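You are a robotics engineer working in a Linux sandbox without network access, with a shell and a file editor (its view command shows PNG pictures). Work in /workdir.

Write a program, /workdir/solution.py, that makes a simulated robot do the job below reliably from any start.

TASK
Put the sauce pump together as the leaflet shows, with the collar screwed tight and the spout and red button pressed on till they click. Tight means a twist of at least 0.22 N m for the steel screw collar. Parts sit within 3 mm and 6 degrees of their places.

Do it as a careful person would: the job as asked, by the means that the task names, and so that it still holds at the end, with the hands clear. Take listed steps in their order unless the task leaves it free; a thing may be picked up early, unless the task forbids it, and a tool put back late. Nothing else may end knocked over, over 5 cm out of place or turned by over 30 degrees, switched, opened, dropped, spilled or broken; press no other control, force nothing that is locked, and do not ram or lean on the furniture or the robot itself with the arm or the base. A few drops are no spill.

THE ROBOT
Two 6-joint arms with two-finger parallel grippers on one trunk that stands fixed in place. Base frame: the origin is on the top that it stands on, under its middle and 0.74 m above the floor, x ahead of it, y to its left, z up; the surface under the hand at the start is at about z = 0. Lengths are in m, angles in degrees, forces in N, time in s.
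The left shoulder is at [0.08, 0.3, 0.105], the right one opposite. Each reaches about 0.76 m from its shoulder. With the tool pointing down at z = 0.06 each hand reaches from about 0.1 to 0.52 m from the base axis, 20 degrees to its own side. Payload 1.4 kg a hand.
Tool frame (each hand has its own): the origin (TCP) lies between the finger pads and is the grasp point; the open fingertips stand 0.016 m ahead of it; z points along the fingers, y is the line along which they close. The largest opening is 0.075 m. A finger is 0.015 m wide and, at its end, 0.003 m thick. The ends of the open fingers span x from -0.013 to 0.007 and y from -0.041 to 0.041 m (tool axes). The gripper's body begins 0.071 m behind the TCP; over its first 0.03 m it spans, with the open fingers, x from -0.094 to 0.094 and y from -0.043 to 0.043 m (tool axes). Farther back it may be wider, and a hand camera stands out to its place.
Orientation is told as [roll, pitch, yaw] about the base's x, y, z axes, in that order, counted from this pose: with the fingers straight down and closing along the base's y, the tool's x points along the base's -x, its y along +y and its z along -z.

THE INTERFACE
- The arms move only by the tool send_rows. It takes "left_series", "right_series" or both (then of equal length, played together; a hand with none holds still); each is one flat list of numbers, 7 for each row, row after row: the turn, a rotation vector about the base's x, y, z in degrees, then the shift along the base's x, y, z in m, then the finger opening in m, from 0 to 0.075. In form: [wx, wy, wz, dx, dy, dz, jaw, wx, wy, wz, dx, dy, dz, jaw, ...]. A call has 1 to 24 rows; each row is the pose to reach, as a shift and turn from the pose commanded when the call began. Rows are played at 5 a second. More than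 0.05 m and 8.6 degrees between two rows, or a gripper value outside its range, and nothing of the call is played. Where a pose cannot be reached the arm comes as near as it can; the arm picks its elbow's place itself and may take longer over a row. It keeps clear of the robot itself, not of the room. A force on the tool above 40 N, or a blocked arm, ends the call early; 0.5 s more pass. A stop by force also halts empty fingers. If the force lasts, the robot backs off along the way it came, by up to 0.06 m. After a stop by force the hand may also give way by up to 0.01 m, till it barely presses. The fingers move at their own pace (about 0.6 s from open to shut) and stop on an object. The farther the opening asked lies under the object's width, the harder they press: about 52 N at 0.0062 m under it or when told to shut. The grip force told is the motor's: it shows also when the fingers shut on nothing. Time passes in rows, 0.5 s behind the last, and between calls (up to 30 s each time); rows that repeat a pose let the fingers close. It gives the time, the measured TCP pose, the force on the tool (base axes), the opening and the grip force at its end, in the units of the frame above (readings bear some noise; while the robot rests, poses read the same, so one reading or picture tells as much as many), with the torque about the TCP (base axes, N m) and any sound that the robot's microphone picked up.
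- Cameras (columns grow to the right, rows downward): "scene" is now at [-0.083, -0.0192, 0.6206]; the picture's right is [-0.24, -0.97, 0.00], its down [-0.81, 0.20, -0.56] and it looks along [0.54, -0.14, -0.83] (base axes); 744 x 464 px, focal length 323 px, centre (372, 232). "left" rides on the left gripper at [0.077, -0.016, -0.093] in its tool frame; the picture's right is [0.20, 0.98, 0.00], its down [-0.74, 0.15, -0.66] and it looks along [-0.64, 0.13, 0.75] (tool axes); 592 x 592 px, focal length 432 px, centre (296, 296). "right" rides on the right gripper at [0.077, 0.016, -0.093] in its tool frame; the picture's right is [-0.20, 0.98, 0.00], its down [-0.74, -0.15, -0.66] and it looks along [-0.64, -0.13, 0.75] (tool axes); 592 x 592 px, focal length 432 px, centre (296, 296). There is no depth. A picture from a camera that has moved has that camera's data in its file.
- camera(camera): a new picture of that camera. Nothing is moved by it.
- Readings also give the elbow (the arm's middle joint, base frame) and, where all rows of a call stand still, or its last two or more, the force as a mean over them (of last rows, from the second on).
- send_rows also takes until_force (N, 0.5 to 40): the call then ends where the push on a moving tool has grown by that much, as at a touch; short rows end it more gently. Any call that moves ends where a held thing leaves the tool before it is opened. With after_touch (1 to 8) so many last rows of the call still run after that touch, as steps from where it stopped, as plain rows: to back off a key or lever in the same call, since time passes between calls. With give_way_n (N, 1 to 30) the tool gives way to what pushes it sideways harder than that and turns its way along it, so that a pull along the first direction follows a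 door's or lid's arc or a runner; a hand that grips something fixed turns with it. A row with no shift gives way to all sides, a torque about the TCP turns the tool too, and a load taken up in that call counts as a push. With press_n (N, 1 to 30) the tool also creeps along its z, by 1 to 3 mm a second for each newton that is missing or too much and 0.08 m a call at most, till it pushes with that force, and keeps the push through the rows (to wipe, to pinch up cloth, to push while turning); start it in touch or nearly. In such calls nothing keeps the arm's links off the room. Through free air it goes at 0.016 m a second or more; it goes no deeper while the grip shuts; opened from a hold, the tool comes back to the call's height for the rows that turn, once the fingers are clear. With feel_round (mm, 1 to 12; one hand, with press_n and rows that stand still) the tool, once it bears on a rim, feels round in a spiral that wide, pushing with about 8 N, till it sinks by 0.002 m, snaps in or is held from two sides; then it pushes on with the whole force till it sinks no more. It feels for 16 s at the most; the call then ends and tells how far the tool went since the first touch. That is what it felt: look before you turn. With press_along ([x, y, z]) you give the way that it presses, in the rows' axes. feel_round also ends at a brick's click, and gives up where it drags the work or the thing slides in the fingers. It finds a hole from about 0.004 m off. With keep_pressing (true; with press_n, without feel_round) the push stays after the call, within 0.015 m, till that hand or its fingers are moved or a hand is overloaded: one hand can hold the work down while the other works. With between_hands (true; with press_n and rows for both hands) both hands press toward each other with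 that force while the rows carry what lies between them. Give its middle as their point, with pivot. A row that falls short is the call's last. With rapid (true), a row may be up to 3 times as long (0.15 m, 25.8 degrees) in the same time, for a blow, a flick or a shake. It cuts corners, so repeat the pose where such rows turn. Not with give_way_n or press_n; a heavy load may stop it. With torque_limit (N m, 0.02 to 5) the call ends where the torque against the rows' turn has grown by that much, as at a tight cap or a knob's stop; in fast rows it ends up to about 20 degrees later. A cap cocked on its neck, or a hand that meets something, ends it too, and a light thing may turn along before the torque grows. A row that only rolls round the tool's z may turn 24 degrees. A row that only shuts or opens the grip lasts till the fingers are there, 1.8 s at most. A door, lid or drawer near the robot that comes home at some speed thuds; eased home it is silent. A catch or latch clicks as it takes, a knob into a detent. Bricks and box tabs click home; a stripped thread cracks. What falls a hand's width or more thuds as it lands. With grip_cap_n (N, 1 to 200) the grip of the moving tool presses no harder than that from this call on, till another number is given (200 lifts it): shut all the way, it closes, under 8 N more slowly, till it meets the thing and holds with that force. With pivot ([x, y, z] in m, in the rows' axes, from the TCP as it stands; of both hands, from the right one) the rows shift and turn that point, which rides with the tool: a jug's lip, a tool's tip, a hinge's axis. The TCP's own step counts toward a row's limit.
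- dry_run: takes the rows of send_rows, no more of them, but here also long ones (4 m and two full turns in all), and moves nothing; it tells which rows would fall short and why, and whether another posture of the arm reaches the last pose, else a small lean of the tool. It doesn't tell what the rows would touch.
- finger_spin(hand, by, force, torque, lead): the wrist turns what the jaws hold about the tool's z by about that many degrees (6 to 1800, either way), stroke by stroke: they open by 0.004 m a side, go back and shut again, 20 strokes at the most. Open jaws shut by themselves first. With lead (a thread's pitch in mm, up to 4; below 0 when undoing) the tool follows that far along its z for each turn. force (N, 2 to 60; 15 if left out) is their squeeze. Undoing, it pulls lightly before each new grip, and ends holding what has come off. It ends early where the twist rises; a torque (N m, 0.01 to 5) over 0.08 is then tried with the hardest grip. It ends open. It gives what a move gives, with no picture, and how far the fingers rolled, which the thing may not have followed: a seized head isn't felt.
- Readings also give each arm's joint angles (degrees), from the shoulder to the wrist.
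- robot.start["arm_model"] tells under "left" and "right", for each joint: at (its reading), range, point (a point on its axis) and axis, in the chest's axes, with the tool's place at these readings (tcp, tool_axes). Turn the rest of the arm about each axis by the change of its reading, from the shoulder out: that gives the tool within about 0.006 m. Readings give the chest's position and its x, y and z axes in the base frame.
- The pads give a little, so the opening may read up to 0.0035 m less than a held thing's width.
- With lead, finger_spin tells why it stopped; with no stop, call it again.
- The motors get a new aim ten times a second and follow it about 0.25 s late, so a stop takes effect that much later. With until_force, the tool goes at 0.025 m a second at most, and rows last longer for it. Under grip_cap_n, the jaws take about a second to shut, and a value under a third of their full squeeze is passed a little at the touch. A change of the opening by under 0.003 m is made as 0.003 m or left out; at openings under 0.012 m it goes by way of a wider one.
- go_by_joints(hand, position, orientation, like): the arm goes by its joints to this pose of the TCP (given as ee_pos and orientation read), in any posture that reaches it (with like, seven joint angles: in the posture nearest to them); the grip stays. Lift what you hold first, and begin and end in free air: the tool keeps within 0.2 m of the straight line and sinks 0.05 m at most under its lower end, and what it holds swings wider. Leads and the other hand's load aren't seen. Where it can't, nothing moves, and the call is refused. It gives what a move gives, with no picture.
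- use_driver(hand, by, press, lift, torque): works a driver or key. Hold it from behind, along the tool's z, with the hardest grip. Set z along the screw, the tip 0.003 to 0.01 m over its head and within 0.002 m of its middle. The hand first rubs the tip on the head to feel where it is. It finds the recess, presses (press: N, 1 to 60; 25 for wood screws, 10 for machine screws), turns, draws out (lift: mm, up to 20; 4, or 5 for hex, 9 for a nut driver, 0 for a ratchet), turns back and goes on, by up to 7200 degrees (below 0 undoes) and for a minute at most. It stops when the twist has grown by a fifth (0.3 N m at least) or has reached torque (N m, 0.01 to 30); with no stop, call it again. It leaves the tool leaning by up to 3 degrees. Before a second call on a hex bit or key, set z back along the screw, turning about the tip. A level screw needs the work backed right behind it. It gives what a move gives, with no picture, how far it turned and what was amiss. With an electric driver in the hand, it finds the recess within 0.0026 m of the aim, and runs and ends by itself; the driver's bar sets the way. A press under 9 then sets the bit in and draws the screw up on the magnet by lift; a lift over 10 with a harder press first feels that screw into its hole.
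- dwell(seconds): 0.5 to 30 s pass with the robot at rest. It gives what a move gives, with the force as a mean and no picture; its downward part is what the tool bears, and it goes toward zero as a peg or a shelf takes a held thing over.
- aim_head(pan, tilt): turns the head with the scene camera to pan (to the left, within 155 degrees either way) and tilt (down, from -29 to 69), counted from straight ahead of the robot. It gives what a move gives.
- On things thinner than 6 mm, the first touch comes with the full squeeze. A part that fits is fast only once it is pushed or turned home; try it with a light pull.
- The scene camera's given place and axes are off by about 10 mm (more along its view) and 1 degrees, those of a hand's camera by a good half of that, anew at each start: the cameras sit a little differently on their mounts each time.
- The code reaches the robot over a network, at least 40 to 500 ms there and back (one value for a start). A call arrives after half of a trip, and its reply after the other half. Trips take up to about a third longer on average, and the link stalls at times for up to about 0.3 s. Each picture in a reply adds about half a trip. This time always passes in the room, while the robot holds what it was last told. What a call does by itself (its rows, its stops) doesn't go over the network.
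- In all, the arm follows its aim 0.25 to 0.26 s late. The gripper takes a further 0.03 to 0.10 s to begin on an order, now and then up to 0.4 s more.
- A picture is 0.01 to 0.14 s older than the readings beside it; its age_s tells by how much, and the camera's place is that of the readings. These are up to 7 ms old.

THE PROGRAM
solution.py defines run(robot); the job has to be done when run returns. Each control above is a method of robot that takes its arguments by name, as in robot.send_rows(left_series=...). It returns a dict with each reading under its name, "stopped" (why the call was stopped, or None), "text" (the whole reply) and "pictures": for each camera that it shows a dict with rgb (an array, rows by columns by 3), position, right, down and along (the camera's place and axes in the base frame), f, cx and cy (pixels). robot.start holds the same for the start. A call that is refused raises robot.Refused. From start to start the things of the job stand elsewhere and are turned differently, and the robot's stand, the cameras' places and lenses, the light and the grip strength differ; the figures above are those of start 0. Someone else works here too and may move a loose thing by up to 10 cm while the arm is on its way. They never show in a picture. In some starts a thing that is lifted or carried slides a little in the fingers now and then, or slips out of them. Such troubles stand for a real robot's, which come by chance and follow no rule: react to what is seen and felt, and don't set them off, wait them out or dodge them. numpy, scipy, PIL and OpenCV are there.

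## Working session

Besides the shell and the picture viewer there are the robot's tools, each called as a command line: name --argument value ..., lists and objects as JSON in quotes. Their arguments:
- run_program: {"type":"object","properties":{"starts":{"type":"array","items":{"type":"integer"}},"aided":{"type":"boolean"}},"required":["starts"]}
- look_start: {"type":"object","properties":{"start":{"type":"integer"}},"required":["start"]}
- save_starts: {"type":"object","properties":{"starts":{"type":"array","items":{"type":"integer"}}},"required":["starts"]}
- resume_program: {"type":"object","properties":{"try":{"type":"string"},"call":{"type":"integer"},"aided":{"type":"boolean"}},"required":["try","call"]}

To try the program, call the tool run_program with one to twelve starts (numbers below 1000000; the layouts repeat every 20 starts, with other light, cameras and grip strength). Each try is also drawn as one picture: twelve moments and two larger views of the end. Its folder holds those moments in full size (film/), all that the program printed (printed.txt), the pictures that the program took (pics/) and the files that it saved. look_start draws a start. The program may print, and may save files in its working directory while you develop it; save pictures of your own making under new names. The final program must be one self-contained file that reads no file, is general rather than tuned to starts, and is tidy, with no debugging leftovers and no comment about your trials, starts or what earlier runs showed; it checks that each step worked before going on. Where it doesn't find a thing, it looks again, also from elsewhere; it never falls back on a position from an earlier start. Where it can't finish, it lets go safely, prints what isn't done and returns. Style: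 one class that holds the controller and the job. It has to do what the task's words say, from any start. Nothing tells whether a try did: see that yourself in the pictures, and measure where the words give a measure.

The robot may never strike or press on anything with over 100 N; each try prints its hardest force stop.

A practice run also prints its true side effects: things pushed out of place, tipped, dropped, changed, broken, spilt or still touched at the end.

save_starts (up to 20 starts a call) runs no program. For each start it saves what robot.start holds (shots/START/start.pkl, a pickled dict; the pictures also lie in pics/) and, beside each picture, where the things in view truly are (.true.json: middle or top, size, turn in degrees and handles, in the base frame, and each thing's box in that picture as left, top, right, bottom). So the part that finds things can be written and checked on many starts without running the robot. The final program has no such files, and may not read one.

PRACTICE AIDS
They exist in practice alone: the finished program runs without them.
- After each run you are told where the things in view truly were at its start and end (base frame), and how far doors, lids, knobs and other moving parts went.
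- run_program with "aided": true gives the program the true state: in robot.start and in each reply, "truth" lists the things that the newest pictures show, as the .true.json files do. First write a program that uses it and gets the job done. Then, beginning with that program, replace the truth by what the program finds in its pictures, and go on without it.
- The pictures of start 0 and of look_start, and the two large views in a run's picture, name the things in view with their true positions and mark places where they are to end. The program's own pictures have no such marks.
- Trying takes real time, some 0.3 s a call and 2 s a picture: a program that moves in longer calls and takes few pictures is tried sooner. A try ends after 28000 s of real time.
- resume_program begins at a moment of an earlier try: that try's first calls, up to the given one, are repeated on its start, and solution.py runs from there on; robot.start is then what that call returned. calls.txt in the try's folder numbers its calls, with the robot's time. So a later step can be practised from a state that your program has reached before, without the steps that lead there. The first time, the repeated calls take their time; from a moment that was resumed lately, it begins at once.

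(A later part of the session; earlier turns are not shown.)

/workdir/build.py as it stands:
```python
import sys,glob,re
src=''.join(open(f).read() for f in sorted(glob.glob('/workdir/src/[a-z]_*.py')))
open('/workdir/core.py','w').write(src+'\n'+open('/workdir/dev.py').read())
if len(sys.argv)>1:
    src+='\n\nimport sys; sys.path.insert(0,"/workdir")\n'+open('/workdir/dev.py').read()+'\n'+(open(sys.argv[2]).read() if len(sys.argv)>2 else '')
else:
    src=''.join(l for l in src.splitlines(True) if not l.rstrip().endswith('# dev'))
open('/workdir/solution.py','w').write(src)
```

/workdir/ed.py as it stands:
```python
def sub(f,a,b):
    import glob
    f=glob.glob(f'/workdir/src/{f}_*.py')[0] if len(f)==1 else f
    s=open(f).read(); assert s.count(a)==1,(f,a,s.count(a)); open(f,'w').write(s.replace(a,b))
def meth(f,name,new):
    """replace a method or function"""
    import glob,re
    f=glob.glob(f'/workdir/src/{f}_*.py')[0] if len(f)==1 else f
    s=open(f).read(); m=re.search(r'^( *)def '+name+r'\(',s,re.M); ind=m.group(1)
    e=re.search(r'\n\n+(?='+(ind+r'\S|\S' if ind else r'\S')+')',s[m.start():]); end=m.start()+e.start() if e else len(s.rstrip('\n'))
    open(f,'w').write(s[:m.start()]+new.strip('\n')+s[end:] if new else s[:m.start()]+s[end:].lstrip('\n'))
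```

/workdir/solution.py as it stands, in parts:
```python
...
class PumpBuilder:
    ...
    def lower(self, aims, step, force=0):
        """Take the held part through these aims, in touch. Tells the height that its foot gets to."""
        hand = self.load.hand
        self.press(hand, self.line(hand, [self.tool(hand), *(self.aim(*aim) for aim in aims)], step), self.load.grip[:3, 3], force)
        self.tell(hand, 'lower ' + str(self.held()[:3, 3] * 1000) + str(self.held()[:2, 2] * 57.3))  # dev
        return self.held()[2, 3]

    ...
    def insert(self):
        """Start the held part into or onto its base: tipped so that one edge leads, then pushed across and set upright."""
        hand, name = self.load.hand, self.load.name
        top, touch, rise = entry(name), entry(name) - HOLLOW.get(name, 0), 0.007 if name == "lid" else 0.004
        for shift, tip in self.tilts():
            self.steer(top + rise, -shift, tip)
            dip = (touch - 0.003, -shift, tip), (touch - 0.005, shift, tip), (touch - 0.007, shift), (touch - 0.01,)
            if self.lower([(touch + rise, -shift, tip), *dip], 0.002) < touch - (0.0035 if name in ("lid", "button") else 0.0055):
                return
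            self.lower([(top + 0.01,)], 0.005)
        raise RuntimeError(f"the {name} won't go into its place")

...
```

```bash
cd /workdir; cat src/a_geom.py; cat mk.sh; cat exp/lib.py
```

```text
"""Put a sauce pump together with two arms: jar, lid, barrel, ball, spring, piston, collar, spout, button.

Things are found by fitting their known shapes to the edges in the pictures. The same fits calibrate
the arms, and steer each part over its place while the idle hand watches from the side.
Poses are 4 x 4 matrices, lengths are in m and angles in degrees.
"""
from collections import namedtuple
from functools import lru_cache, partial
from itertools import islice, product
from types import SimpleNamespace

import cv2
import numpy as np
from numpy.linalg import inv, norm
from scipy.optimize import least_squares
from scipy.spatial.distance import cdist
from scipy.spatial.transform import Rotation

X, Y, Z = np.eye(3)
SIDE = {"left": 1, "right": -1}
OTHER = {"left": "right", "right": "left"}


# ---------------------------------------------------------------------------------------------- poses

def unit(v):
    return np.asarray(v, float) / (norm(v, axis=-1, keepdims=True) + 1e-12)


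def pose(place=(0, 0, 0), turn=np.eye(3)):
    """A pose, or a stack of them, from a place and a rotation matrix."""
    place, turn = np.asarray(place, float), np.asarray(turn, float)
    out = np.zeros(np.broadcast_shapes(place.shape[:-1], turn.shape[:-2]) + (4, 4))
    out[..., :3, :3], out[..., :3, 3], out[..., 3, 3] = turn, place, 1
    return out


def spin(axis, degrees):
    """The rotation about an axis by an angle, or a stack of them."""
    x, y, z = unit(axis)
    cross = np.array([[0, -z, y], [z, 0, -x], [-y, x, 0]])
    angle = np.radians(degrees)[..., None, None]
    return np.eye(3) + np.sin(angle) * cross + (1 - np.cos(angle)) * (cross @ cross)


def turned(axis, degrees):
    return pose(turn=spin(axis, degrees))


def turn_of(vector):
    return Rotation.from_rotvec(vector, degrees=True).as_matrix()


def vector_of(turn):
    return Rotation.from_matrix(turn[..., :3, :3]).as_rotvec(degrees=True)


def carry(frame, points):
    """Points given in a frame, or in each of a stack of frames, as seen from outside."""
    points = np.asarray(points, float)
    origin = frame[..., :3, 3] if points.ndim == 1 else frame[..., None, :3, 3]
    return points @ np.swapaxes(frame[..., :3, :3], -1, -2) + origin


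def nudged(frame, step, pivot=(0, 0, 0)):
    """The frame shifted by step[:3] and turned by step[3:] about one of its points, in the outer axes."""
    centre = carry(frame, pivot)
    return pose(centre + step[..., :3], turn_of(step[..., 3:])) @ pose(-centre) @ frame


def between(first, last, share):
    """The poses at these shares of the straight way from one pose to another."""
    share = np.asarray(share, float)
    twist = vector_of(last[:3, :3] @ first[:3, :3].T)
    return pose(first[:3, 3] + share[..., None] * (last - first)[:3, 3], spin(twist, share * norm(twist)) @ first[:3, :3])


def bearing(direction):
    return np.degrees(np.arctan2(direction[..., 1], direction[..., 0]))


def slant(frame):
    return np.degrees(np.arccos(np.clip(frame[..., 2, 2], -1, 1)))


def wrapped(degrees, period=360):
    return (degrees + period / 2) % period - period / 2


def ramp(value, low, high):
    return np.clip((value - low) / (high - low), 0, 1)


def tool_turn(azimuth, lean):
    """The tool's axes when its fingers point down, leaning towards an azimuth with the camera behind."""
    return spin(Z, np.asarray(azimuth, float)) @ spin(Y, -np.asarray(lean, float)) @ np.diag([-1., 1, -1])


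# ----------------------------------------------------------------------------------------------- arms

UPPER_ARM, FOREARM, FOREARM_RISE, WRIST = 0.264, 0.245, 0.060, 0.074
SHOULDER = np.array([0.02, 0, 0.105])
TOOL = pose((0.1663, 0, -0.0441), spin(Y, 90))
JOINT_LOW = np.array([-140, -86, -66, -86, -80, -115.])
JOINT_HIGH = np.array([140, 116, 83, 86, 80, 115.])
FOOT_PLATE = (0.033, 0.097)  # the half sides of the plate that an arm stands on
LINK_RADII = np.repeat([0.04, 0.048, 0.053, 0.034, 0.05, 0.04], [8, 1, 2, 6, 1, 11])
SHOULDER_BEADS, ELBOW_BEADS = 14, 18  # how many of the links' spheres lie about the shoulder, and up to the elbow


def arm_foot(hand):
    return np.array([0.06, 0.3 * SIDE[hand], 0])


def forward(joints):
    """The tool's pose, and the two ends of the plinth, post, upper arm, forearm and wrist motor, from the arm's foot."""
    q = np.asarray(joints, float)
    shoulder = turned(Z, q[..., 0]) @ pose(SHOULDER, spin(Y, q[..., 1]))
    elbow = shoulder @ pose(UPPER_ARM * Z, spin(Y, q[..., 2]))
    wrist = elbow @ pose((FOREARM, 0, FOREARM_RISE), spin(Y, q[..., 3]))
    hand = wrist @ pose(WRIST * X, spin(Z, q[..., 4]) @ spin(X, q[..., 5]))
    top = shoulder[..., :3, 3]
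    ends = [(0, -0.076, 0.046), (0, 0.076, 0.046), top * (1, 1, 0), top, top, elbow[..., :3, 3],
            carry(elbow, FOREARM_RISE * Z), wrist[..., :3, 3], hand[..., :3, 3], carry(wrist, WRIST * X + 0.065 * Z)]
    return hand @ TOOL, np.stack(np.broadcast_arrays(*ends), -2)


def inverse(tool):
    """The joint angles for a tool pose given from the arm's foot; NaN where it is too far."""
    hand = tool @ inv(TOOL)
    swing = bearing(hand[..., :3, 3])
    hand = turned(Z, -swing) @ hand
    pitch = np.arctan2(-hand[..., 2, 0], hand[..., 0, 0])
    yaw = np.arcsin(np.clip(hand[..., 1, 0], -1, 1))
    roll = np.arctan2(-hand[..., 1, 2], hand[..., 1, 1])
    out = hand[..., 0, 3] - WRIST * np.cos(pitch) - SHOULDER[0]
    up = hand[..., 2, 3] + WRIST * np.sin(pitch) - SHOULDER[2]
    length = np.hypot(FOREARM, FOREARM_RISE)
    cosine = (out ** 2 + up ** 2 - UPPER_ARM ** 2 - length ** 2) / (2 * UPPER_ARM * length)
    bend = np.arccos(np.where(np.abs(cosine) < 1, cosine, np.nan))
    shoulder = np.arctan2(out, up) - np.arctan2(length * np.sin(bend), UPPER_ARM + length * np.cos(bend))
    elbow = bend - np.arctan2(FOREARM, FOREARM_RISE)
    angles = np.degrees([shoulder, elbow, pitch - shoulder - elbow, yaw, roll])
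    return np.stack([swing, *wrapped(angles)], -1)


def joint_room(joints):
    """Degrees left to the nearest end of a joint's range; negative where the pose is out of reach."""
    return np.nan_to_num(np.minimum(joints - JOINT_LOW, JOINT_HIGH - joints).min(-1), nan=-99)


def joint_way(stops, step):
    """Joint angles along straight legs between the stops, so close that the tool goes a step at the most."""
    way = [np.array(stops[:1])]
    for first, last in zip(stops, stops[1:]):
        tools = forward(np.linspace(first, last, 11))[0]
        shift = norm(np.diff(tools[:, :3, 3], axis=0), axis=1).max()
        turn = norm(vector_of(tools[1:] @ inv(tools[:-1])), axis=1).max()
        way.append(np.linspace(first, last, 2 + int(10 * max(shift, turn / 200) / step))[1:])
    return np.vstack(way)


OPEN = 0.075
# Cross-sections of a finger from its tip back: z, highest x, lowest x, inner y, outer y.
FINGER = np.array([[16, 6.3, -4.2, 0.3, 3.1], [8, 7.2, -10.6, 0, 3.9], [-3, 6.9, -20.4, 0.3, 6], [-15, 7.6, -31, 1, 8.1],
                   [-30, 7.4, -44.1, 1.8, 14.7], [-45, 7.5, -56, 2.4, 20.9], [-60, 7.6, -68, 3, 26.6],
                   [-71, 7.6, -80, 3, 28]]) / 1000


def finger_corners(opening):
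    """The corners of both fingers' cross-sections in the tool frame: finger, section, corner, xyz."""
    return np.array([[[(row[i], side * (opening / 2 + row[j]), row[0]) for i in (1, 2) for j in (3, 4)]
                      for row in FINGER] for side in (1, -1)])


def beads(first, last, count, radius):
    return np.c_[np.linspace(first, last, count), np.full(count, radius)]


def body_beads(hand):
    """Spheres (x, y, z, radius) that wrap the gripper's body and its camera, in the tool frame."""
    camera = (0.084, -0.017 * SIDE[hand], -0.101)
    plate = [beads((-0.081, y, -0.086), (0, y, -0.086), 5, 0.016) for y in (-0.031, 0, 0.031)]
    return np.vstack([*plate, beads(camera, camera, 1, 0.017), beads((-0.01, 0, -0.125), camera, 8, 0.008),
                      beads((-0.044, 0, -0.115), (-0.044, 0, -0.166), 3, 0.037)])


def finger_points(opening):
    """Points on both fingers, in the tool frame."""
    corners = finger_corners(opening)
    edges = np.concatenate([corners, (corners[:, 1:] + corners[:, :-1]) / 2], 1)
    faces = [edges[:, 2:, :2] * share + edges[:, 2:, 2:] * (1 - share) for share in (1 / 3, 2 / 3)]
    return np.vstack([points.reshape(-1, 3) for points in (edges, *faces)])


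def thinned(radii):
    """Which spheres to keep for a rough test: all that have a size, and a third of the bare points."""
    return (radii > 0) | (np.arange(len(radii)) % 3 == 0)


def link_beads(ends):
    """Spheres that wrap an arm's links, from their ends."""
    parts = [np.linspace(ends[..., 2 * k, :], ends[..., 2 * k + 1, :], count, axis=-2) for k, count in enumerate((7, 3, 8, 8, 3))]
    centres = np.concatenate(parts, -2)
    return np.concatenate([centres, 0 * centres[..., :1] + LINK_RADII[:, None]], -1)


def own_gap(spheres, tools, ends):
    """The least gap from spheres that ride on a tool to its arm up to the elbow, in each of a stack of postures."""
    own = carry(inv(tools), link_beads(ends)[:, :ELBOW_BEADS, :3])
    gaps = cdist(own.reshape(-1, 3), spheres[:, :3]) - spheres[:, 3]
    return (gaps.min(1).reshape(len(own), -1) - LINK_RADII[:ELBOW_BEADS]).min(1) - 0.005


# --------------------------------------------------------------------------------------------- things

# A piece is a rounded rectangle (half sides a and b, grown by radius) drawn out from low to high along z.
Piece = namedtuple("Piece", "radius low high bore a b frame", defaults=(0, 0, 0, None))
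BOARD_TOP = 0.012
SHAPES = {
    "board": (Piece(0.001, 0, 0.0114, 0, 0.129, 0.379),),
    "leaflet": (Piece(0.001, -0.001, 0, 0, 0.149, 0.209, pose((0.0748, 0, 0.137), spin(Y, -60))),),
    "jar": (Piece(0.012, 0.002, 0.112, 0.0095, 0.048, 0.038),),
    "lid": (Piece(0.0085, 0.0005, 0.009, 0, 0.048, 0.038), Piece(0.0197, 0.012, 0.0338, 0.0155),
            Piece(0.014, 0.0092, 0.0118, 0, 0.048, 0.038)),
    "barrel": (Piece(0.015, 0.0008, 0.099), Piece(0.019, 0.0985, 0.105, 0.0124)),
    "rest": (Piece(0.02, 0.0005, 0.0103),),
    "ball": (Piece(0.008, 0, 0.016),),
    "spring": (Piece(0.0113, 0.0003, 0.0543),),
    "piston": (Piece(0.012, 0.0007, 0.0145), Piece(0.0059, 0.0145, 0.0795)),
    "collar": (Piece(0.0246, 0.0002, 0.0245), Piece(0.023, 0.025, 0.0262, 0.0064), Piece(0.0213, 0.0002, 0.0003)),
    "spout": (Piece(0.016, 0.0008, 0.0257), Piece(0.0045, 0.026, 0.0337),
              Piece(0.0046, 0.015, 0.066, frame=pose((0, 0, 0.02), spin(X, 90))),
              Piece(0.0045, 0.002, 0.0145, frame=pose((0, -0.066, 0.02), spin(X, 146)))),
    "button": (Piece(0.02, 0.0005, 0.012), Piece(0.017, 0.0149, 0.015), Piece(0.005, 0.0005, 0.0006)),
}


# How each part is handled, in the order of the leaflet. seat is the height of its foot over the jar's when it is in
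# place. pinch is the height on the part that is gripped, depths tell how far ahead of the TCP that may lie.
Part = namedtuple("Part", "base seat width pinch depths lean")
PARTS = {
    "jar": Part("board", 0, 0.0025, 0.096, (0.004,), 20),
    "lid": Part("jar", 0.104, 0.0394, 0.0255, (0.007,), 25),
    "barrel": Part("lid", 0.041, 0.038, 0.102, (0.008, 0.0115), 35),
    "ball": Part("barrel", 0.047, 0.016, 0.008, (0.0115, 0.0125), 5),
    "spring": Part("barrel", 0.063, 0.024, 0.042, (0.004, 0.0115), 35),
    "piston": Part("barrel", 0.118, 0.0116, 0.063, (0.002, 0.0115), 35),
    "collar": Part("piston", 0.125, 0.049, 0.0145, (0.007, 0.011, 0.015), 30),
    "spout": Part("piston", 0.184, 0.032, 0.0145, (0.007, 0.011, 0.015), 35),
    "button": Part("spout", 0.21, 0.04, 0.01, (0.0105, 0.013), 35),
}
PERIOD = {"jar": 180, "lid": 180, "spout": 360}  # the turn after which a thing that isn't round looks the same
SLENDER = {"barrel": 87.7, "spring": 90, "piston": 95.3}  # the slant at which they lie
HOLLOW = {"collar": 0.021}  # how far a part passes over the top of its base before it meets it
# How the squat parts lie when they have fallen over.
TOPPLED = {"collar": spin(Y, [90, 180]), "button": spin(Y, [90, 180]),
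           "spout": [spin(X, dip) @ spin(Y, side * roll) for dip, roll in ((8.9, 90), (8, 146)) for side in (1, -1)]}


def hold(name, azimuth, lean, depth):
    """The tool's pose in the frame of a part that it grips."""
    return pose(Z * PARTS[name].pinch, tool_turn(azimuth, lean)) @ pose(-np.multiply.outer(depth, Z))


BALL_HOLD = hold("ball", 0, 30, 0.011)  # the ball has no upright, so it is seated like this however it was taken


@lru_cache(maxsize=16)
def holds(name):
    """All holds of a part, by place and kind, and how well each suits it.

    The jar is held by a wall, the others round their axis. The last two places on the spout are on its nozzle.
    """
    part = PARTS[name]
    leans = np.arange(-110, 111, 10) + part.lean % 10 if name in SLENDER else np.arange(-25, 61, 5)
    leans, depths = np.array(list(product(leans, part.depths))).T
    liking = 1 - np.abs(leans - part.lean) / 200 - (depths - part.depths[0]) * 15
    if name == "jar":
        walls = [turned(Z, 90 * k) @ pose((0.0488, 0.0588)[k % 2] * Y) for k in range(4)]
        return np.array([wall @ hold(name, azimuth, leans, depths) for wall in walls for azimuth in (0, 180)]), liking
    grid = hold(name, np.arange(0, 360, 10)[:, None], leans, depths)
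    if name == "spout":
        grid = np.concatenate([grid, pose((0, -0.05, 0.0055)) @ grid[[9, 27]]])
        liking = liking - 0.3 * np.abs(grid[..., 1, 1]) - 0.5 * by_nozzle(grid)
    if name == "ball":  # finger tips that touch its rest push it away
        liking = liking * ramp(carry(grid, finger_points(part.width))[..., 2].min(-1), 0, 0.0035) ** 2
    inner = finger_corners(0.004)[:, :5, ::2]
    inner = np.linspace(*np.moveaxis(np.linspace(inner[:, :-1], inner[:, 1:], 4), 3, 0), 10).reshape(-1, 3)
    inner = inner + np.sign(inner) * Y * span(name, grid)[..., None, None] / 2
    return grid, liking * (distance(name, carry(grid, inner)).min(-1) > 0.0012)


def righting_holds(name):
    """The holds of a part that has fallen over, from all round the axis about which it is turned back."""
    angles = np.arange(-180, 180, 5)
    if name == "spout":
        grid = pose((0, -0.048, 0.02), spin(Y, angles[:, None, None]) @ tool_turn([[90], [270]], [0, 15, 30]))
    else:
        grid = pose(middle(name) * 0.8, tool_turn([[0], [180]], angles))
    return grid.reshape(-1, 4, 4) @ pose(-0.012 * Z)


def by_nozzle(held):
    return held[..., 1, 3] < -0.03


def span(name, held):
    """How far apart the fingers are in a hold."""
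    return np.where(by_nozzle(held) & (name == "spout"), 0.009, PARTS[name].width)


def gape(name):
    """How far the fingers open for a part. For the ball they stay inside the rim of its rest."""
    return min(PARTS[name].width + (0.016 if name == "ball" else 0.03), OPEN)


def entry(name):
    """The height of a part's foot over the jar's when it is level with the top of its base."""
    return PARTS[PARTS[name].base].seat + 2 * middle(PARTS[name].base)[2]


def release_height(name, held):
    """The height of a part's foot at which it is let go: in its seat, or with the fingers just over its base."""
    tips = carry(held, finger_points(PARTS[name].width))[..., 2].min(-1)
    return np.maximum(PARTS[name].seat, (entry(name) + 0.004 - tips) * (name in ("ball", *SLENDER)))


def end_over_end(name, frame):
    return frame @ pose(2 * middle(name), spin(X, 180))


def alike(name, frame):
    """A thing's pose, and for the spring also the one with its ends swapped."""
    return [frame, end_over_end(name, frame)] if name == "spring" else [frame]


def middle(name):
    return Z * max(piece.high for piece in SHAPES[name][:2]) / 2


def within(piece, points):
    return points if piece.frame is None else (points - piece.frame[:3, 3]) @ piece.frame[:3, :3]


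def without(piece, points):
    return points if piece.frame is None else carry(piece.frame, points)


@lru_cache(maxsize=4096)
def rim(radius, a, b, step):
    """Points about a step apart round a rounded rectangle, and the outward normals there."""
    count = max(3, int(np.pi / 2 * radius / step))
    points, normals = [], []
    for k, (sx, sy) in enumerate(((1, 1), (-1, 1), (-1, -1), (1, -1))):
        angle = (k + (np.arange(count) + 0.5) / count) * np.pi / 2
        normals.append(np.c_[np.cos(angle), np.sin(angle)])
        points.append(normals[-1] * radius + (sx * a, sy * b))
        half, out = (a, b)[k % 2], np.array(((0, 1), (-1, 0), (0, -1), (1, 0))[k], float)
        along = np.linspace(-half, half, 2 * int(2 * half / step) + 1)[1::2]
        normals.append(np.tile(out, (len(along), 1)))
        points.append(out * ((b, a)[k % 2] + radius) + along[:, None] * np.abs(out[::-1]))
    return np.vstack(points), np.vstack(normals)


def at_height(points, height):
    return np.column_stack([points, np.full(len(points), height)])


@lru_cache(maxsize=64)
def skin(name):
    """Points on a thing's surface, one array for each piece."""
    out = []
    for piece in SHAPES[name]:
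        ring = rim(piece.radius, piece.a, piece.b, 0.006 + piece.b / 8)[0]
        heights = np.linspace(piece.low, piece.high, 2 + int((piece.high - piece.low) / 0.012))
        out.append(without(piece, np.vstack([at_height(ring, height) for height in heights])))
    return out


@lru_cache(maxsize=64)
def core(name):
    """Points well inside a thing."""
    out = []
    for piece in SHAPES[name]:
        ring = rim(piece.radius, piece.a, piece.b, 0.012 + piece.b / 3)[0] * 0.7
        heights = np.linspace(piece.low, piece.high, 3 + int((piece.high - piece.low) / 0.015))[1:-1]
        out += [without(piece, at_height(ring, height)) for height in heights]
    return np.vstack(out)


@lru_cache(maxsize=64)
def size(name):
    return norm(np.vstack(skin(name)) - middle(name), axis=1).max()


def distance(name, points, hollow=False):
    """The signed distance from points, given in a thing's frame, to the thing."""
    out = np.inf
    for piece in SHAPES[name]:
        local = within(piece, points)
        x, y = np.abs(local[..., 0]) - piece.a, np.abs(local[..., 1]) - piece.b
        core = np.hypot(np.maximum(x, 0), np.maximum(y, 0)) + np.minimum(np.maximum(x, y), 0)
        side = np.maximum(core - piece.radius, piece.bore - core) if hollow else core - piece.radius
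        end = np.maximum(piece.low - local[..., 2], local[..., 2] - piece.high)
        out = np.minimum(out, np.hypot(np.maximum(side, 0), np.maximum(end, 0)) + np.minimum(np.maximum(side, end), 0))
    return out


def floor_under(board, points, inset=0):
    """The height of the board or the table under points."""
    piece, local = SHAPES["board"][0], carry(inv(board), points)
    return BOARD_TOP * (np.abs(local[..., :2]) < np.array([piece.a, piece.b]) + piece.radius - inset).all(-1)


def board_edge(board, point):
    """How far a point lies inside the board's nearest edge, and that edge's outward direction."""
    piece, local = SHAPES["board"][0], carry(inv(board), point)
    depth = np.array([piece.a, piece.b]) - np.abs(local[:2])
    k = depth.argmin()
    return depth[k], board[:3, k] * np.sign(local[k])


def same_place(name, first, second, slack=1):
    """Whether two poses of a thing are about the same, given its symmetry."""
    step = inv(first) @ second
    tip = min(slant(step), 180 - slant(step)) if name == "spring" else slant(step) * (name != "ball")
    twist = wrapped(bearing(step[:3, 0]), PERIOD[name]) if name in PERIOD else 0
    return max(norm(carry(step, middle(name)) - middle(name)) / 0.005, tip / 10, abs(twist) / 8) < slack


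def lowest(name, frame):
    return carry(frame, np.vstack(skin(name)))[..., 2].min(-1) - SHAPES[name][0].low


def laid(name, frame, floor):
    """The pose lowered or raised till the thing's lowest point is at the floor's height."""
    return pose(Z * (floor - lowest(name, frame))[..., None]) @ frame
cat /workdir/exp/lib.py - > /workdir/exp/cur.py && cd /workdir && python3 build.py dev exp/cur.py
def truth(b,*names):
    for t in b.robot.truth or []:
        if t['name'].split()[-1] in names: b.say('TRUE',t['name'].split()[-1],t['centre'],'yaw',t['yaw'],'tilt',t['tilt'],t['foot_top_z'])
def pics(b,tag): b.snap([b.look('left'),b.look('right')],tag)
def upgrade(b):
    for k,v in dict(label_vote=1,screwed=0,tight=False,clicks=0,failures=0).items(): b.__dict__.setdefault(k,v)
    return b
def ending(b):
    b.snap([b.look('scene')],'end'); truth(b,*PARTS); b.say('END')
def whole(robot):
    b=PumpBuilder(Logged(robot))
    b.build(); ending(b)
def onward(robot,d,tag,n,recover=False,first=None):
    b=upgrade(_resume(robot,f'/workdir/runs/{d}/st_{tag}.pkl',n))
    if first: first(b)
    todo=[recover]
    def step(name):
        if todo.pop() if todo else False: raise RuntimeError('resumed')
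        b.add(name)
    for name in list(PARTS)[len(b.built):]:
        if not b.persist(name,partial(step,name)): break
    b.persist('hands',b.leave); ending(b)
def topple(b,name,tilts,end):
    import textwrap
    s=open('/workdir/src/e_plan.py').read(); s=s[s.index('    def righting'):s.index('    def plan')]
    s=textwrap.dedent(s).replace('[90] if slant(frame) > 120 else [5, 15, 25, 35]',str(tilts)).replace(' * (1 - slant(ends) / 200)','')
    g=dict(globals()); exec(s,g)
    def plan(n):
        p=g['righting'](b,n)
        if p.merit<=0: raise RuntimeError('cannot topple')
        return p
    b.plan=plan; st=b.mark; b.mark=b.snap=lambda *a:None
    try: stop=b.take(name); b.set_down(stop)
    finally: del b.plan,b.mark,b.snap
    del b.things[name]; b.park(*SIDE); b.look('scene'); truth(b,name)
def upright(b,name):
    b.failures=max(b.failures,1)
    for k in range(4):
        stop=b.take(name); truth(b,name)
        if stop is None: b.put_aside(); b.park(*SIDE); return
        b.set_down(stop)
        if slant(stop)>1: del b.things[name]
```

```bash
cd /workdir; export OMP_NUM_THREADS=1 OPENBLAS_NUM_THREADS=1
python3 - <<'E'
from ed import *
sub('g','''            dip = (touch - 0.003, -shift, tip), (touch - 0.005, shift, tip), (touch - 0.007, shift), (touch - 0.01,)
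            if self.lower([(touch + rise, -shift, tip), *dip], 0.002) < touch - (0.0035 if name in ("lid", "button") else 0.0055):
                return
''','''            if name == "lid":  # its corners have to be drawn well across before it goes down
                dip = (touch - 0.0012, -shift, tip), (touch - 0.0022, 2.7 * shift, tip), (touch - 0.0065, 2.3 * shift)
            else:
                dip = (touch - 0.003, -shift, tip), (touch - 0.005, shift, tip), (touch - 0.007, shift)
            height = self.lower([(touch + rise, -shift, tip), *dip, (touch - 0.01,)], 0.002)
            if height < touch - (0.0035 if name in ("lid", "button") else 0.0055):
                return
''')
E
python3 build.py; wc solution.py; cat src/c_motion.py
```

```text
  1996  13047 107372 solution.py


# ------------------------------------------------------------------------------------------ the robot

def stance(hand, swing, reach, height, lean, roll=0):
    """A tool pose told from the arm's foot; swing and roll count towards the other arm."""
    swing, roll = -SIDE[hand] * swing, -SIDE[hand] * roll
    return pose(arm_foot(hand) + spin(Z, swing) @ (reach * X) + height * Z, tool_turn(swing, lean) @ spin(Z, roll))


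PARKED, TUCKED = (0, 0.26, 0.35, 53), (0, 0.15, 0.24, 35)
SURVEY = ((25, 0.22, 0.24, 27, 0), (65, 0.24, 0.23, 27, 40), (62, 0.43, 0.25, 38, 0), (45, 0.31, 0.22, 23, -40))
LOOKOUTS = ((-30, 0.18, 0.2, 20, 80), (-10, 0.22, 0.2, 15, 100), (10, 0.22, 0.2, 15, 100), (70, 0.18, 0.2, 30, 100),
            (70, 0.4, 0.2, 20, 0), (60, 0.28, 0.2, 15, -20), (20, 0.28, 0.2, 15, 20))
BACK_OFF, LIFT = pose(-0.06 * Z), pose(0.025 * Z)
WORK_PLACE = (0.28, 0)
HOVER = 0.02
BLOCKED = 0.008  # a hand that stays so far from its goal has met something
CLEAR = 20  # how clearly a thing has to show for a search to end
NECK = 0.137 * Z
MAST = beads((0, 0, 0.03), (-0.06, 0, 0.5), 10, 0.085)
STIFFNESS = np.radians([80, 80, 80, 10, 10, 10])  # N m for each degree
FRICTION = np.array([0.1, 0.18, 0.18, 0.16, 0.16, 0.12])
FINDING_ORDER = ("lid", "jar", "button", "piston", "spout", "barrel", "collar", "rest", "spring")
LANDMARKS = ("board", "leaflet")
SCENE_SPREAD = np.array([0.01, 0.01, 0.015, 1, 1, 1])
ARM_SPREAD = np.array([1, 0.7, 0.7, 5, 1, 3, 0.003, 0.003, 0.003])
PLAY_SPREAD = np.array([0.001, 0.001, 0.001, 0.3, 0.3, 0.3])
DRIFT_SPREAD = np.array([0.5, 0.3, 0.3, 0.4, 0.4, 0.4, 0.002, 0.002, 0.002])
PUMP_SPREAD = np.array([0.003, 0.003, 0, 0, 0, 2])
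SEAT_SPREAD = np.array([0.002, 0.002, 0.003, 2, 2, 2])
THREAD, PITCH = 0.0095, 0.003
LID_PLAY = 1.6  # how far the lid turns on the jar when the collar is tightened
TIGHT = 0.36  # N m: the twist asked for, with a margin for the joints' friction


class PumpBuilder:
    """Holds what is known of the arms and the things, and does the job."""

    def __init__(self, robot):
        self.robot, self.reading = robot, robot.start
        self.opening = dict.fromkeys(SIDE, OPEN)
        self.first_joints = {hand: self.joints(hand) for hand in SIDE}
        self.trim = {hand: np.zeros(9) for hand in SIDE}  # six joint offsets and a shift of the arm
        self.calibrated = dict(self.trim)  # the trim that suits all postures
        self.told_mount = {hand: inv(self.read_tool(hand)) @ told_pose(robot.start["pictures"][hand]) for hand in SIDE}
        self.mount = {"scene": np.eye(4), **self.told_mount}
        self.aimed = dict(self.first_joints)  # the joint readings that each arm was last sent to
        self.heading = dict.fromkeys(SIDE, np.zeros(6))  # the way that each joint last turned
        self.things = {}  # name: pose
        self.refuted = {}  # name: places where a close look didn't show the thing
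        self.misses = []  # the hands and tool poses with which taking a part went wrong
        self.daring = 0  # how much nearer than usual a hand may come to its own arm
        self.built = []  # the names of the parts that are in their places
        self.load = None  # the hand that holds a part, its name, and its pose in the tool frame
        self.onlookers = tuple(SIDE)  # the two cameras that see the pump's top
        self.label_vote = 0  # how surely the jar's label is on the side where its pose has it
        self.clicks = 0
        self.failures = 0  # at the present part
        self.chance = np.random.default_rng(0)

    # ---- readings and true poses

    def act(self, control, **arguments):
        self.reading = getattr(self.robot, control)(**arguments)
        self.clicks += any(sound in self.reading.get("heard", "") for sound in ("click", "snap"))
        if self.load and self.reading[self.load.hand + "_width"] < 0.6 * self.load.width - 0.001:
            hand, name, self.load = self.load.hand, self.load.name, None
            raise RuntimeError(f"the {name} slipped out of the {hand} hand")
        return self.reading["stopped"] or "out of reach" in self.reading["text"]

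    def read_tool(self, hand):
        turn = Rotation.from_euler("xyz", self.reading[hand + "_orientation"], degrees=True).as_matrix()
        return pose(self.reading[hand + "_ee_pos"], turn @ tool_turn(0, 0))

    def joints(self, hand):
        return inverse(pose(-arm_foot(hand)) @ self.read_tool(hand))

    def shift(self, hand, trim):
        """The shift that goes with an arm's joint offsets, which leave the start place of the tool about as read."""
        first = self.first_joints[hand]
        return trim[..., 6:] + (forward(first)[0] - forward(first + trim[..., :6])[0])[..., :3, 3]

    def arm(self, hand, joints, step=0):
        """The true tool pose and the true ends of the links at these joint readings."""
        trim = self.trim[hand] + step
        shift, (tool, ends) = self.shift(hand, trim), forward(joints + trim[..., :6])
        shares = np.repeat([0, 0.5, 1], [5, 2, 3])[:, None]
        return pose(arm_foot(hand) + shift) @ tool, arm_foot(hand) + ends + shift[..., None, :] * shares

    def tool(self, hand):
        return self.arm(hand, self.joints(hand))[0]

    def solve(self, hand, tool):
        """The joint readings at which the tool truly has this pose."""
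        return inverse(pose(-arm_foot(hand) - self.shift(hand, self.trim[hand])) @ tool) - self.trim[hand][:6]

    # ---- moves

    def play(self, hand, joints, touching=False, **options):
        """Go through these joint readings, one for each row. Tells whether the robot stopped early.

        In free air the rows count from where the tool has got to, which makes up for the arm's sag; in touch they
        count from its last aim. Friction holds each joint back by a little, so one that turns round is given that more.
        """
        if np.isnan(joints).any():
            raise RuntimeError(f"the {hand} hand can't reach that far")
        joints = np.clip(joints, JOINT_LOW, JOINT_HIGH)
        joints = joint_way([self.aimed[hand] if touching else self.joints(hand), *joints, joints[-1]], 0.036)[1:]
        for first in range(0, len(joints), 24):
            start = self.aimed[hand] if touching or first else self.joints(hand)
            aims, before = np.array(joints[first:first + 24]), self.heading[hand]
            self.aimed[hand] = aims[-1].copy()
            for aim, change in zip(aims, np.diff([start, *aims], axis=0)):
                self.heading[hand] = np.where(np.abs(change) > 0.08, np.sign(change), self.heading[hand])
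                aim += (self.heading[hand] - before) * FRICTION
            now, aims = forward(start)[0], forward(aims)[0]
            rows = np.c_[vector_of(aims @ inv(now)), (aims - now)[:, :3, 3], np.full(len(aims), self.opening[hand])]
            if self.act("send_rows", **{hand + "_series": rows.ravel().tolist()}, **options):
                self.heading[hand], self.aimed[hand] = np.zeros(6), self.joints(hand)
                self.tell(hand, 'STOPPED')  # dev
                return True
        return False

    def line(self, hand, tools, step, turn=7):
        """Joint readings, a step and a turn apart at the most, that take the tool along straight lines through these poses."""
        way = [tools[0]]
        for goal in tools[1:]:
            count = 1 + int(max(norm((goal - way[-1])[:3, 3]) / step, norm(vector_of(goal @ inv(way[-1]))) / turn))
            way.extend(between(way[-1], goal, np.arange(1, count + 1) / count))
        return self.solve(hand, np.array(way[1:]))

    def glide(self, hand, goal, step=0.025):
        """Move the tool in a straight line through free air."""
        return self.play(hand, self.line(hand, [self.tool(hand), goal], step))

    def press(self, hand, joints, point, force=0, **options):
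        """Go through these joint readings in touch, with one of the tool's points bearing straight down.

        The joints are springs, so each one's aim is set beyond its place by its share of the force.
        """
        places = carry(self.arm(hand, joints[:, None] + np.eye(7)[:, 1:] / 1000)[0], point)
        levers = np.degrees(places[:, :1, 2] - places[:, 1:, 2]) * 1000
        return self.play(hand, joints + levers * force / STIFFNESS, True, **options)

    def relax(self, hand, weight=0):
        """Stop pushing, or stop bearing a weight, where the hand has got to."""
        self.press(hand, self.joints(hand)[None].repeat(2, 0), np.zeros(3), weight)

    def bears(self, hand):
        """Whether the hand presses down on something."""
        return self.reading[hand + "_contact_force"][2] > 4.5

    def settle(self, hand, goal, point=(0, 0, 0), within=0.0009, step=0.006):
        """Bring the tool to a pose, and go on correcting till one of its points is near enough. Tells how far off it ends."""
        for _ in range(7):
            self.glide(hand, goal, step)
            miss = norm(carry(goal - self.tool(hand), point) * (1, 1, 0.6))
            if not within < miss < BLOCKED or self.bears(hand):
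                break
        return miss
```

run_program --starts '[1000,1001,1002,1003,1004,1018]'

```text
start 1000: the program ran to its end; ended at 763 s after 418 calls; force stops 0; side effects: none; picture: runs/044_start1000/film.png
truly, at the start (base frame, m): steel pump jar middle [0.308, -0.114, 0.068], turned -90.0 degrees; black pump lid middle [0.354, 0.025, 0.029], turned 87.0 degrees; white pump barrel middle [0.454, 0.253, 0.065], turned -28.0 degrees; steel valve ball middle [0.262, 0.036, 0.03], turned -90.0 degrees; steel spring middle [0.496, 0.176, 0.011], turned -80.0 degrees; blue piston middle [0.483, -0.309, 0.04], turned -179.0 degrees; steel screw collar middle [0.315, -0.211, 0.025], turned 91.0 degrees; red push button middle [0.201, -0.178, 0.016], turned 123.0 degrees; green prep board middle [0.338, -0.114, 0.006], turned -90.0 degrees; sauce pump leaflet middle [0.618, -0.1, 0.133], turned -92.0 degrees; ball rest middle [0.262, 0.036, 0.018], turned -90.0 degrees
truly, at the end (base frame, m): steel pump jar middle [0.304, -0.107, 0.068], turned -102.0 degrees; black pump lid middle [0.303, -0.107, 0.133], turned 76.0 degrees; blue piston middle [0.304, -0.107, 0.17], turned -167.0 degrees; steel screw collar middle [0.303, -0.107, 0.15], turned 26.0 degrees; black pump spout middle [0.273, -0.101, 0.213], turned -101.0 degrees; red push button middle [0.304, -0.107, 0.23], turned 24.0 degrees; green prep board middle [0.338, -0.114, 0.006], turned -90.0 degrees; ball rest middle [0.262, 0.036, 0.017], turned -90.0 degrees; sauce pump leaflet middle [0.618, -0.1, 0.133], turned -92.0 degrees
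The pump is put together.

start 1001: the program ran to its end; ended at 818 s after 430 calls; force stops 0; side effects: none; picture: runs/044_start1001/film.png
truly, at the start (base frame, m): steel pump jar middle [0.141, -0.074, 0.066], turned 9.0 degrees; black pump lid middle [0.35, 0.06, 0.029], turned -72.0 degrees; white pump barrel middle [0.301, 0.225, 0.065], turned -32.0 degrees; steel valve ball middle [0.212, 0.032, 0.03], turned -90.0 degrees; steel spring middle [0.213, 0.099, 0.04], turned -5.0 degrees; blue piston middle [0.394, -0.072, 0.052], turned -177.0 degrees; steel screw collar middle [0.163, -0.252, 0.025], turned -90.0 degrees; black pump spout middle [0.187, -0.37, 0.029], turned 128.0 degrees; red push button middle [0.411, -0.353, 0.02], turned -112.0 degrees; green prep board middle [0.288, -0.118, 0.006], turned -90.0 degrees; sauce pump leaflet middle [0.566, -0.081, 0.133], turned -88.0 degrees; ball rest middle [0.212, 0.032, 0.018], turned -90.0 degrees
truly, at the end (base frame, m): steel pump jar middle [0.261, -0.065, 0.068], turned -4.0 degrees; black pump lid middle [0.261, -0.065, 0.133], turned -6.0 degrees; blue piston middle [0.261, -0.064, 0.17], turned 149.0 degrees; steel screw collar middle [0.261, -0.065, 0.15], turned -61.0 degrees; black pump spout middle [0.258, -0.095, 0.213], turned -6.0 degrees; red push button middle [0.261, -0.064, 0.23], turned -46.0 degrees; green prep board middle [0.288, -0.118, 0.006], turned -90.0 degrees; sauce pump leaflet middle [0.566, -0.081, 0.133], turned -88.0 degrees; ball rest middle [0.211, 0.033, 0.017], turned -91.0 degrees
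The pump is put together.

start 1002: the program ran to its end; ended at 701 s after 383 calls; force stops 0; side effects: none; picture: runs/044_start1002/film.png
truly, at the start (base frame, m): steel pump jar middle [0.284, 0.116, 0.068], turned -153.0 degrees; black pump lid middle [0.415, 0.298, 0.029], turned 88.0 degrees; white pump barrel middle [0.323, 0.252, 0.065], turned -106.0 degrees; steel valve ball middle [0.267, 0.256, 0.03], turned -90.0 degrees; steel spring middle [0.426, 0.459, 0.04], turned 127.0 degrees; blue piston middle [0.427, 0.097, 0.052], turned -20.0 degrees; steel screw collar middle [0.371, -0.197, 0.025], turned 61.0 degrees; black pump spout middle [0.286, -0.16, 0.029], turned 165.0 degrees; red push button middle [0.467, -0.18, 0.02], turned -108.0 degrees; ball rest middle [0.267, 0.256, 0.018], turned -90.0 degrees; green prep board middle [0.342, 0.106, 0.006], turned -90.0 degrees; sauce pump leaflet middle [0.608, 0.101, 0.133], turned -94.0 degrees
truly, at the end (base frame, m): steel pump jar middle [0.284, 0.115, 0.068], turned -156.0 degrees; black pump lid middle [0.284, 0.115, 0.133], turned 22.0 degrees; blue piston middle [0.284, 0.115, 0.17], turned 1.0 degrees; steel screw collar middle [0.284, 0.115, 0.15], turned 97.0 degrees; black pump spout middle [0.27, 0.143, 0.213], turned -154.0 degrees; red push button middle [0.284, 0.115, 0.23], turned -41.0 degrees; ball rest middle [0.267, 0.258, 0.018], turned -90.0 degrees; green prep board middle [0.342, 0.106, 0.006], turned -90.0 degrees; sauce pump leaflet middle [0.608, 0.101, 0.133], turned -94.0 degrees
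The pump is put together.

start 1003: the program ran to its end; ended at 871 s after 421 calls; force stops 0; side effects: none; picture: runs/044_start1003/film.png
truly, at the start (base frame, m): steel pump jar middle [0.138, -0.02, 0.066], turned -33.0 degrees; black pump lid middle [0.363, 0.108, 0.029], turned -109.0 degrees; white pump barrel middle [0.209, 0.194, 0.065], turned 92.0 degrees; steel valve ball middle [0.212, 0.1, 0.03], turned -90.0 degrees; steel spring middle [0.409, 0.244, 0.04], turned -105.0 degrees; blue piston middle [0.336, -0.117, 0.052], turned -175.0 degrees; steel screw collar middle [0.373, -0.292, 0.025], turned -151.0 degrees; black pump spout middle [0.189, -0.309, 0.029], turned 106.0 degrees; red push button middle [0.218, -0.151, 0.02], turned -112.0 degrees; sauce pump leaflet middle [0.565, -0.121, 0.133], turned -88.0 degrees; ball rest middle [0.212, 0.1, 0.018], turned -90.0 degrees; green prep board middle [0.287, -0.049, 0.006], turned -90.0 degrees
truly, at the end (base frame, m): steel pump jar middle [0.268, -0.019, 0.068], turned -3.0 degrees; black pump lid middle [0.268, -0.019, 0.133], turned 175.0 degrees; blue piston middle [0.269, -0.019, 0.17], turned -169.0 degrees; steel screw collar middle [0.268, -0.019, 0.15], turned -107.0 degrees; black pump spout middle [0.267, -0.05, 0.213], turned -2.0 degrees; red push button middle [0.269, -0.019, 0.23], turned -135.0 degrees; sauce pump leaflet middle [0.565, -0.121, 0.133], turned -88.0 degrees; ball rest middle [0.212, 0.102, 0.017], turned -89.0 degrees; green prep board middle [0.287, -0.049, 0.006], turned -90.0 degrees
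The pump is put together.

start 1004: the program ran to its end; ended at 960 s after 465 calls; force stops 0; side effects: none; picture: runs/044_start1004/film.png
truly, at the start (base frame, m): steel pump jar middle [0.257, -0.053, 0.068], turned 20.0 degrees; black pump lid middle [0.436, 0.195, 0.029], turned 179.0 degrees; white pump barrel middle [0.156, 0.151, 0.017], turned -80.0 degrees; steel valve ball middle [0.265, 0.14, 0.03], turned -90.0 degrees; steel spring middle [0.342, 0.216, 0.04], turned -125.0 degrees; blue piston middle [0.34, 0.107, 0.052], turned -114.0 degrees; steel screw collar middle [0.453, -0.27, 0.025], turned 143.0 degrees; black pump spout middle [0.263, -0.268, 0.029], turned 83.0 degrees; red push button middle [0.224, -0.21, 0.02], turned 86.0 degrees; ball rest middle [0.265, 0.14, 0.018], turned -90.0 degrees; green prep board middle [0.34, -0.01, 0.006], turned -90.0 degrees; sauce pump leaflet middle [0.616, -0.003, 0.133], turned -89.0 degrees
truly, at the end (base frame, m): steel pump jar middle [0.258, -0.051, 0.068], turned 18.0 degrees; black pump lid middle [0.259, -0.052, 0.133], turned -162.0 degrees; blue piston middle [0.259, -0.052, 0.17], turned -150.0 degrees; steel screw collar middle [0.259, -0.052, 0.15], turned 180.0 degrees; black pump spout middle [0.267, -0.082, 0.213], turned 15.0 degrees; red push button middle [0.259, -0.052, 0.23], turned 161.0 degrees; ball rest middle [0.265, 0.14, 0.018], turned -90.0 degrees
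The pump is put together.

start 1018: the program ran to its end; ended at 838 s after 439 calls; force stops 0; side effects: none; picture: runs/044_start1018/film.png
truly, at the start (base frame, m): steel pump jar middle [0.324, -0.021, 0.068], turned -100.0 degrees; black pump lid middle [0.431, 0.159, 0.029], turned -100.0 degrees; white pump barrel middle [0.309, 0.207, 0.065], turned -93.0 degrees; steel valve ball middle [0.265, 0.14, 0.03], turned -90.0 degrees; steel spring middle [0.506, 0.257, 0.011], turned -90.0 degrees; blue piston middle [0.34, -0.137, 0.052], turned -138.0 degrees; steel screw collar middle [0.396, -0.291, 0.025], turned -167.0 degrees; black pump spout middle [0.334, -0.251, 0.029], turned 174.0 degrees; red push button middle [0.233, -0.136, 0.02], turned 88.0 degrees; ball rest middle [0.265, 0.14, 0.018], turned -90.0 degrees; green prep board middle [0.34, -0.01, 0.006], turned -90.0 degrees; sauce pump leaflet middle [0.617, 0.016, 0.133], turned -91.0 degrees
truly, at the end (base frame, m): steel pump jar middle [0.323, -0.02, 0.068], turned -102.0 degrees; black pump lid middle [0.323, -0.02, 0.133], turned -104.0 degrees; blue piston middle [0.323, -0.02, 0.17], turned -164.0 degrees; steel screw collar middle [0.323, -0.02, 0.15], turned -131.0 degrees; black pump spout middle [0.293, -0.012, 0.213], turned -104.0 degrees; red push button middle [0.323, -0.02, 0.23], turned 122.0 degrees; ball rest middle [0.266, 0.141, 0.017], turned -90.0 degrees; green prep board middle [0.34, -0.01, 0.006], turned -90.0 degrees
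Trouble with the spring: the spring doesn't show over the pump
Trouble with the spring: the spring doesn't show over the pump
The pump is put together.
```

View /workdir/runs/044_start1018/film.png

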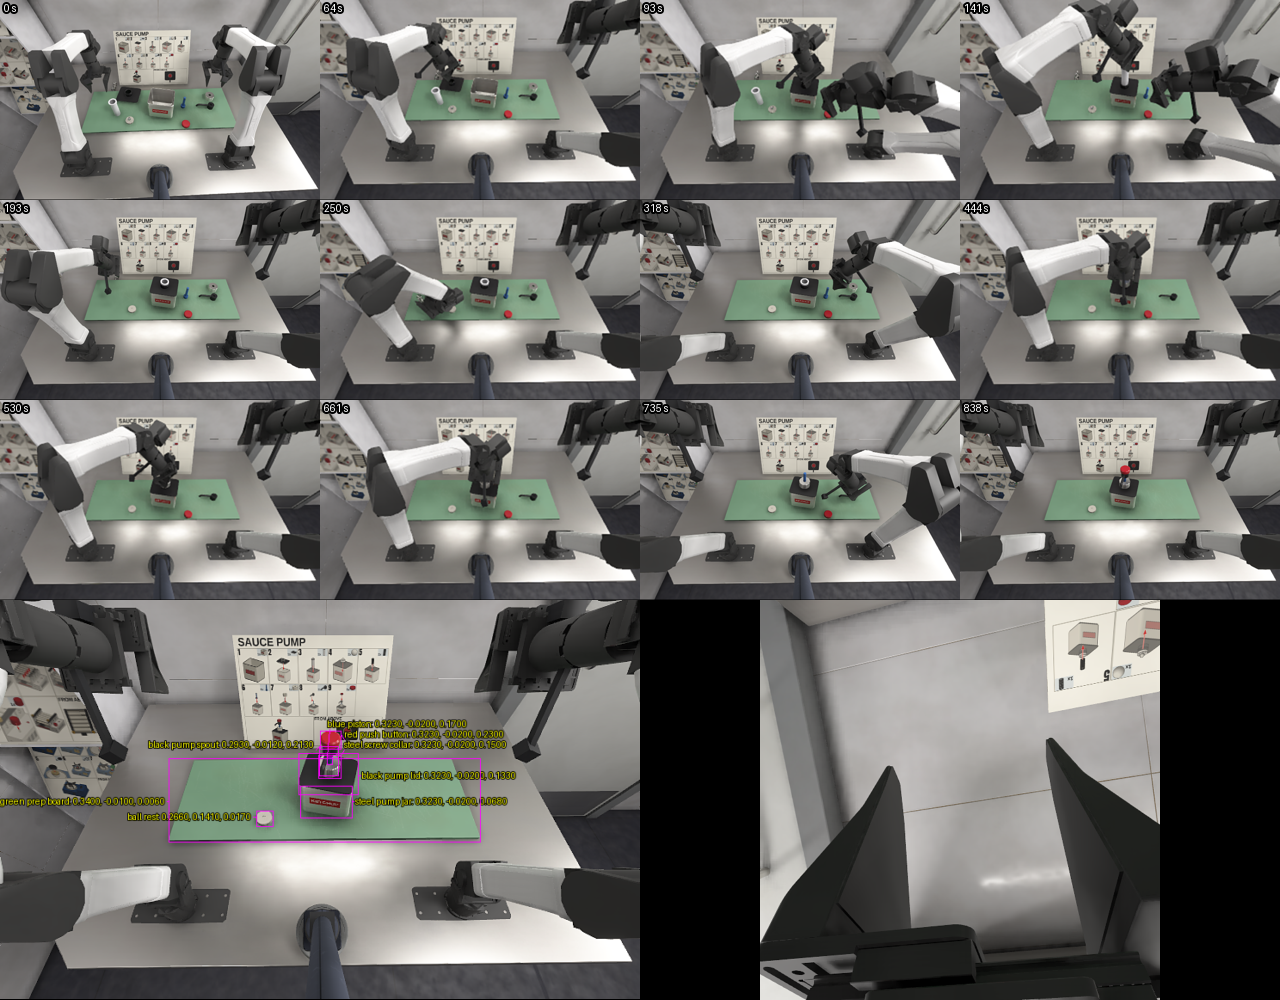

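```bash
cd /workdir; ls runs/044_start1018 runs/044_start1018/film; ls runs/044_start1018/pics | wc -l; cat runs/044_start1018/printed.txt; cp -r src src_044; cp solution.py solution_044.py.bak; df -h . | tail -1
```

```text
runs/044_start1018:
calls.txt
film
film.png
pics
printed.txt
solution.py

runs/044_start1018/film:
00_0s.png
01_64s.png
02_93s.png
03_141s.png
04_193s.png
05_250s.png
06_318s.png
07_444s.png
08_530s.png
09_661s.png
10_735s.png
11_838s.png
250
Trouble with the spring: the spring doesn't show over the pump
Trouble with the spring: the spring doesn't show over the pump
The pump is put together.
/dev/vda        252G  8.6G   73G  11% /
```

```bash
cd /workdir; cut -c1-90 runs/044_start1018/calls.txt | sed -n 95,175p | grep -n -i camera; ls runs/044_start1018/pics | grep png | sed -n 36,66p | tr '\n' ' '; cat mont.py
```

```text
2:96 179.7 s camera
3:97 180.0 s camera
9:103 192.4 s camera
10:104 192.8 s camera
17:111 208.2 s camera
18:112 209.4 s camera
19:113 209.7 s camera
22:116 218.8 s camera
25:119 226.8 s camera
26:120 227.2 s camera
27:121 227.7 s camera
30:124 236.7 s camera
40:134 260.7 s camera
41:135 261.1 s camera
48:142 275.2 s camera
49:143 275.7 s camera
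50:144 276.1 s camera
53:147 281.3 s camera
54:148 281.7 s camera
56:150 283.6 s camera
57:151 283.9 s camera
65:159 292.7 s camera
66:160 293.1 s camera
80:174 318.0 s camera
81:175 318.4 s camera
110_left.png 111_right.png 115_left.png 116_right.png 123_left.png 124_scene.png 132_scene.png 133_left.png 134_scene.png 137_scene.png 140_scene.png 141_left.png 142_scene.png 145_scene.png 156_left.png 157_scene.png 165_scene.png 166_left.png 167_right.png 170_left.png 171_right.png 173_left.png 174_right.png 183_left.png 184_right.png 199_right.png 200_scene.png 207_scene.png 208_right.png 209_left.png 211_right.png import sys,cv2,numpy as np,glob,os
def mont(files,out,cols=3,scale=1.0,crop=None):
    ims=[]
    for f in files:
        im=cv2.imread(f) if isinstance(f,str) else f
        if crop: im=im[crop[1]:crop[3],crop[0]:crop[2]]
        if scale!=1: im=cv2.resize(im,None,fx=scale,fy=scale,interpolation=cv2.INTER_AREA if scale<1 else cv2.INTER_CUBIC)
        im=im.copy()
        if isinstance(f,str): cv2.putText(im,os.path.basename(f)[:-4],(3,14),0,0.5,(0,255,255),1)
        ims.append(im)
    H=max(i.shape[0] for i in ims);W=max(i.shape[1] for i in ims)
    rows=(len(ims)+cols-1)//cols
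    o=np.zeros((rows*H,cols*W,3),np.uint8)
    for k,i in enumerate(ims): o[k//cols*H:k//cols*H+i.shape[0],k%cols*W:k%cols*W+i.shape[1]]=i
    cv2.imwrite(out,o)
if __name__=='__main__':
    d=sys.argv[1]; cols=int(sys.argv[2]); sc=float(sys.argv[3])
    fs=[]
    for a in sys.argv[4:]: fs+=sorted(glob.glob(f'{d}/pics/{int(a):03d}_*.png'))
    mont(fs,'/workdir/v/m.png',cols,sc)
```

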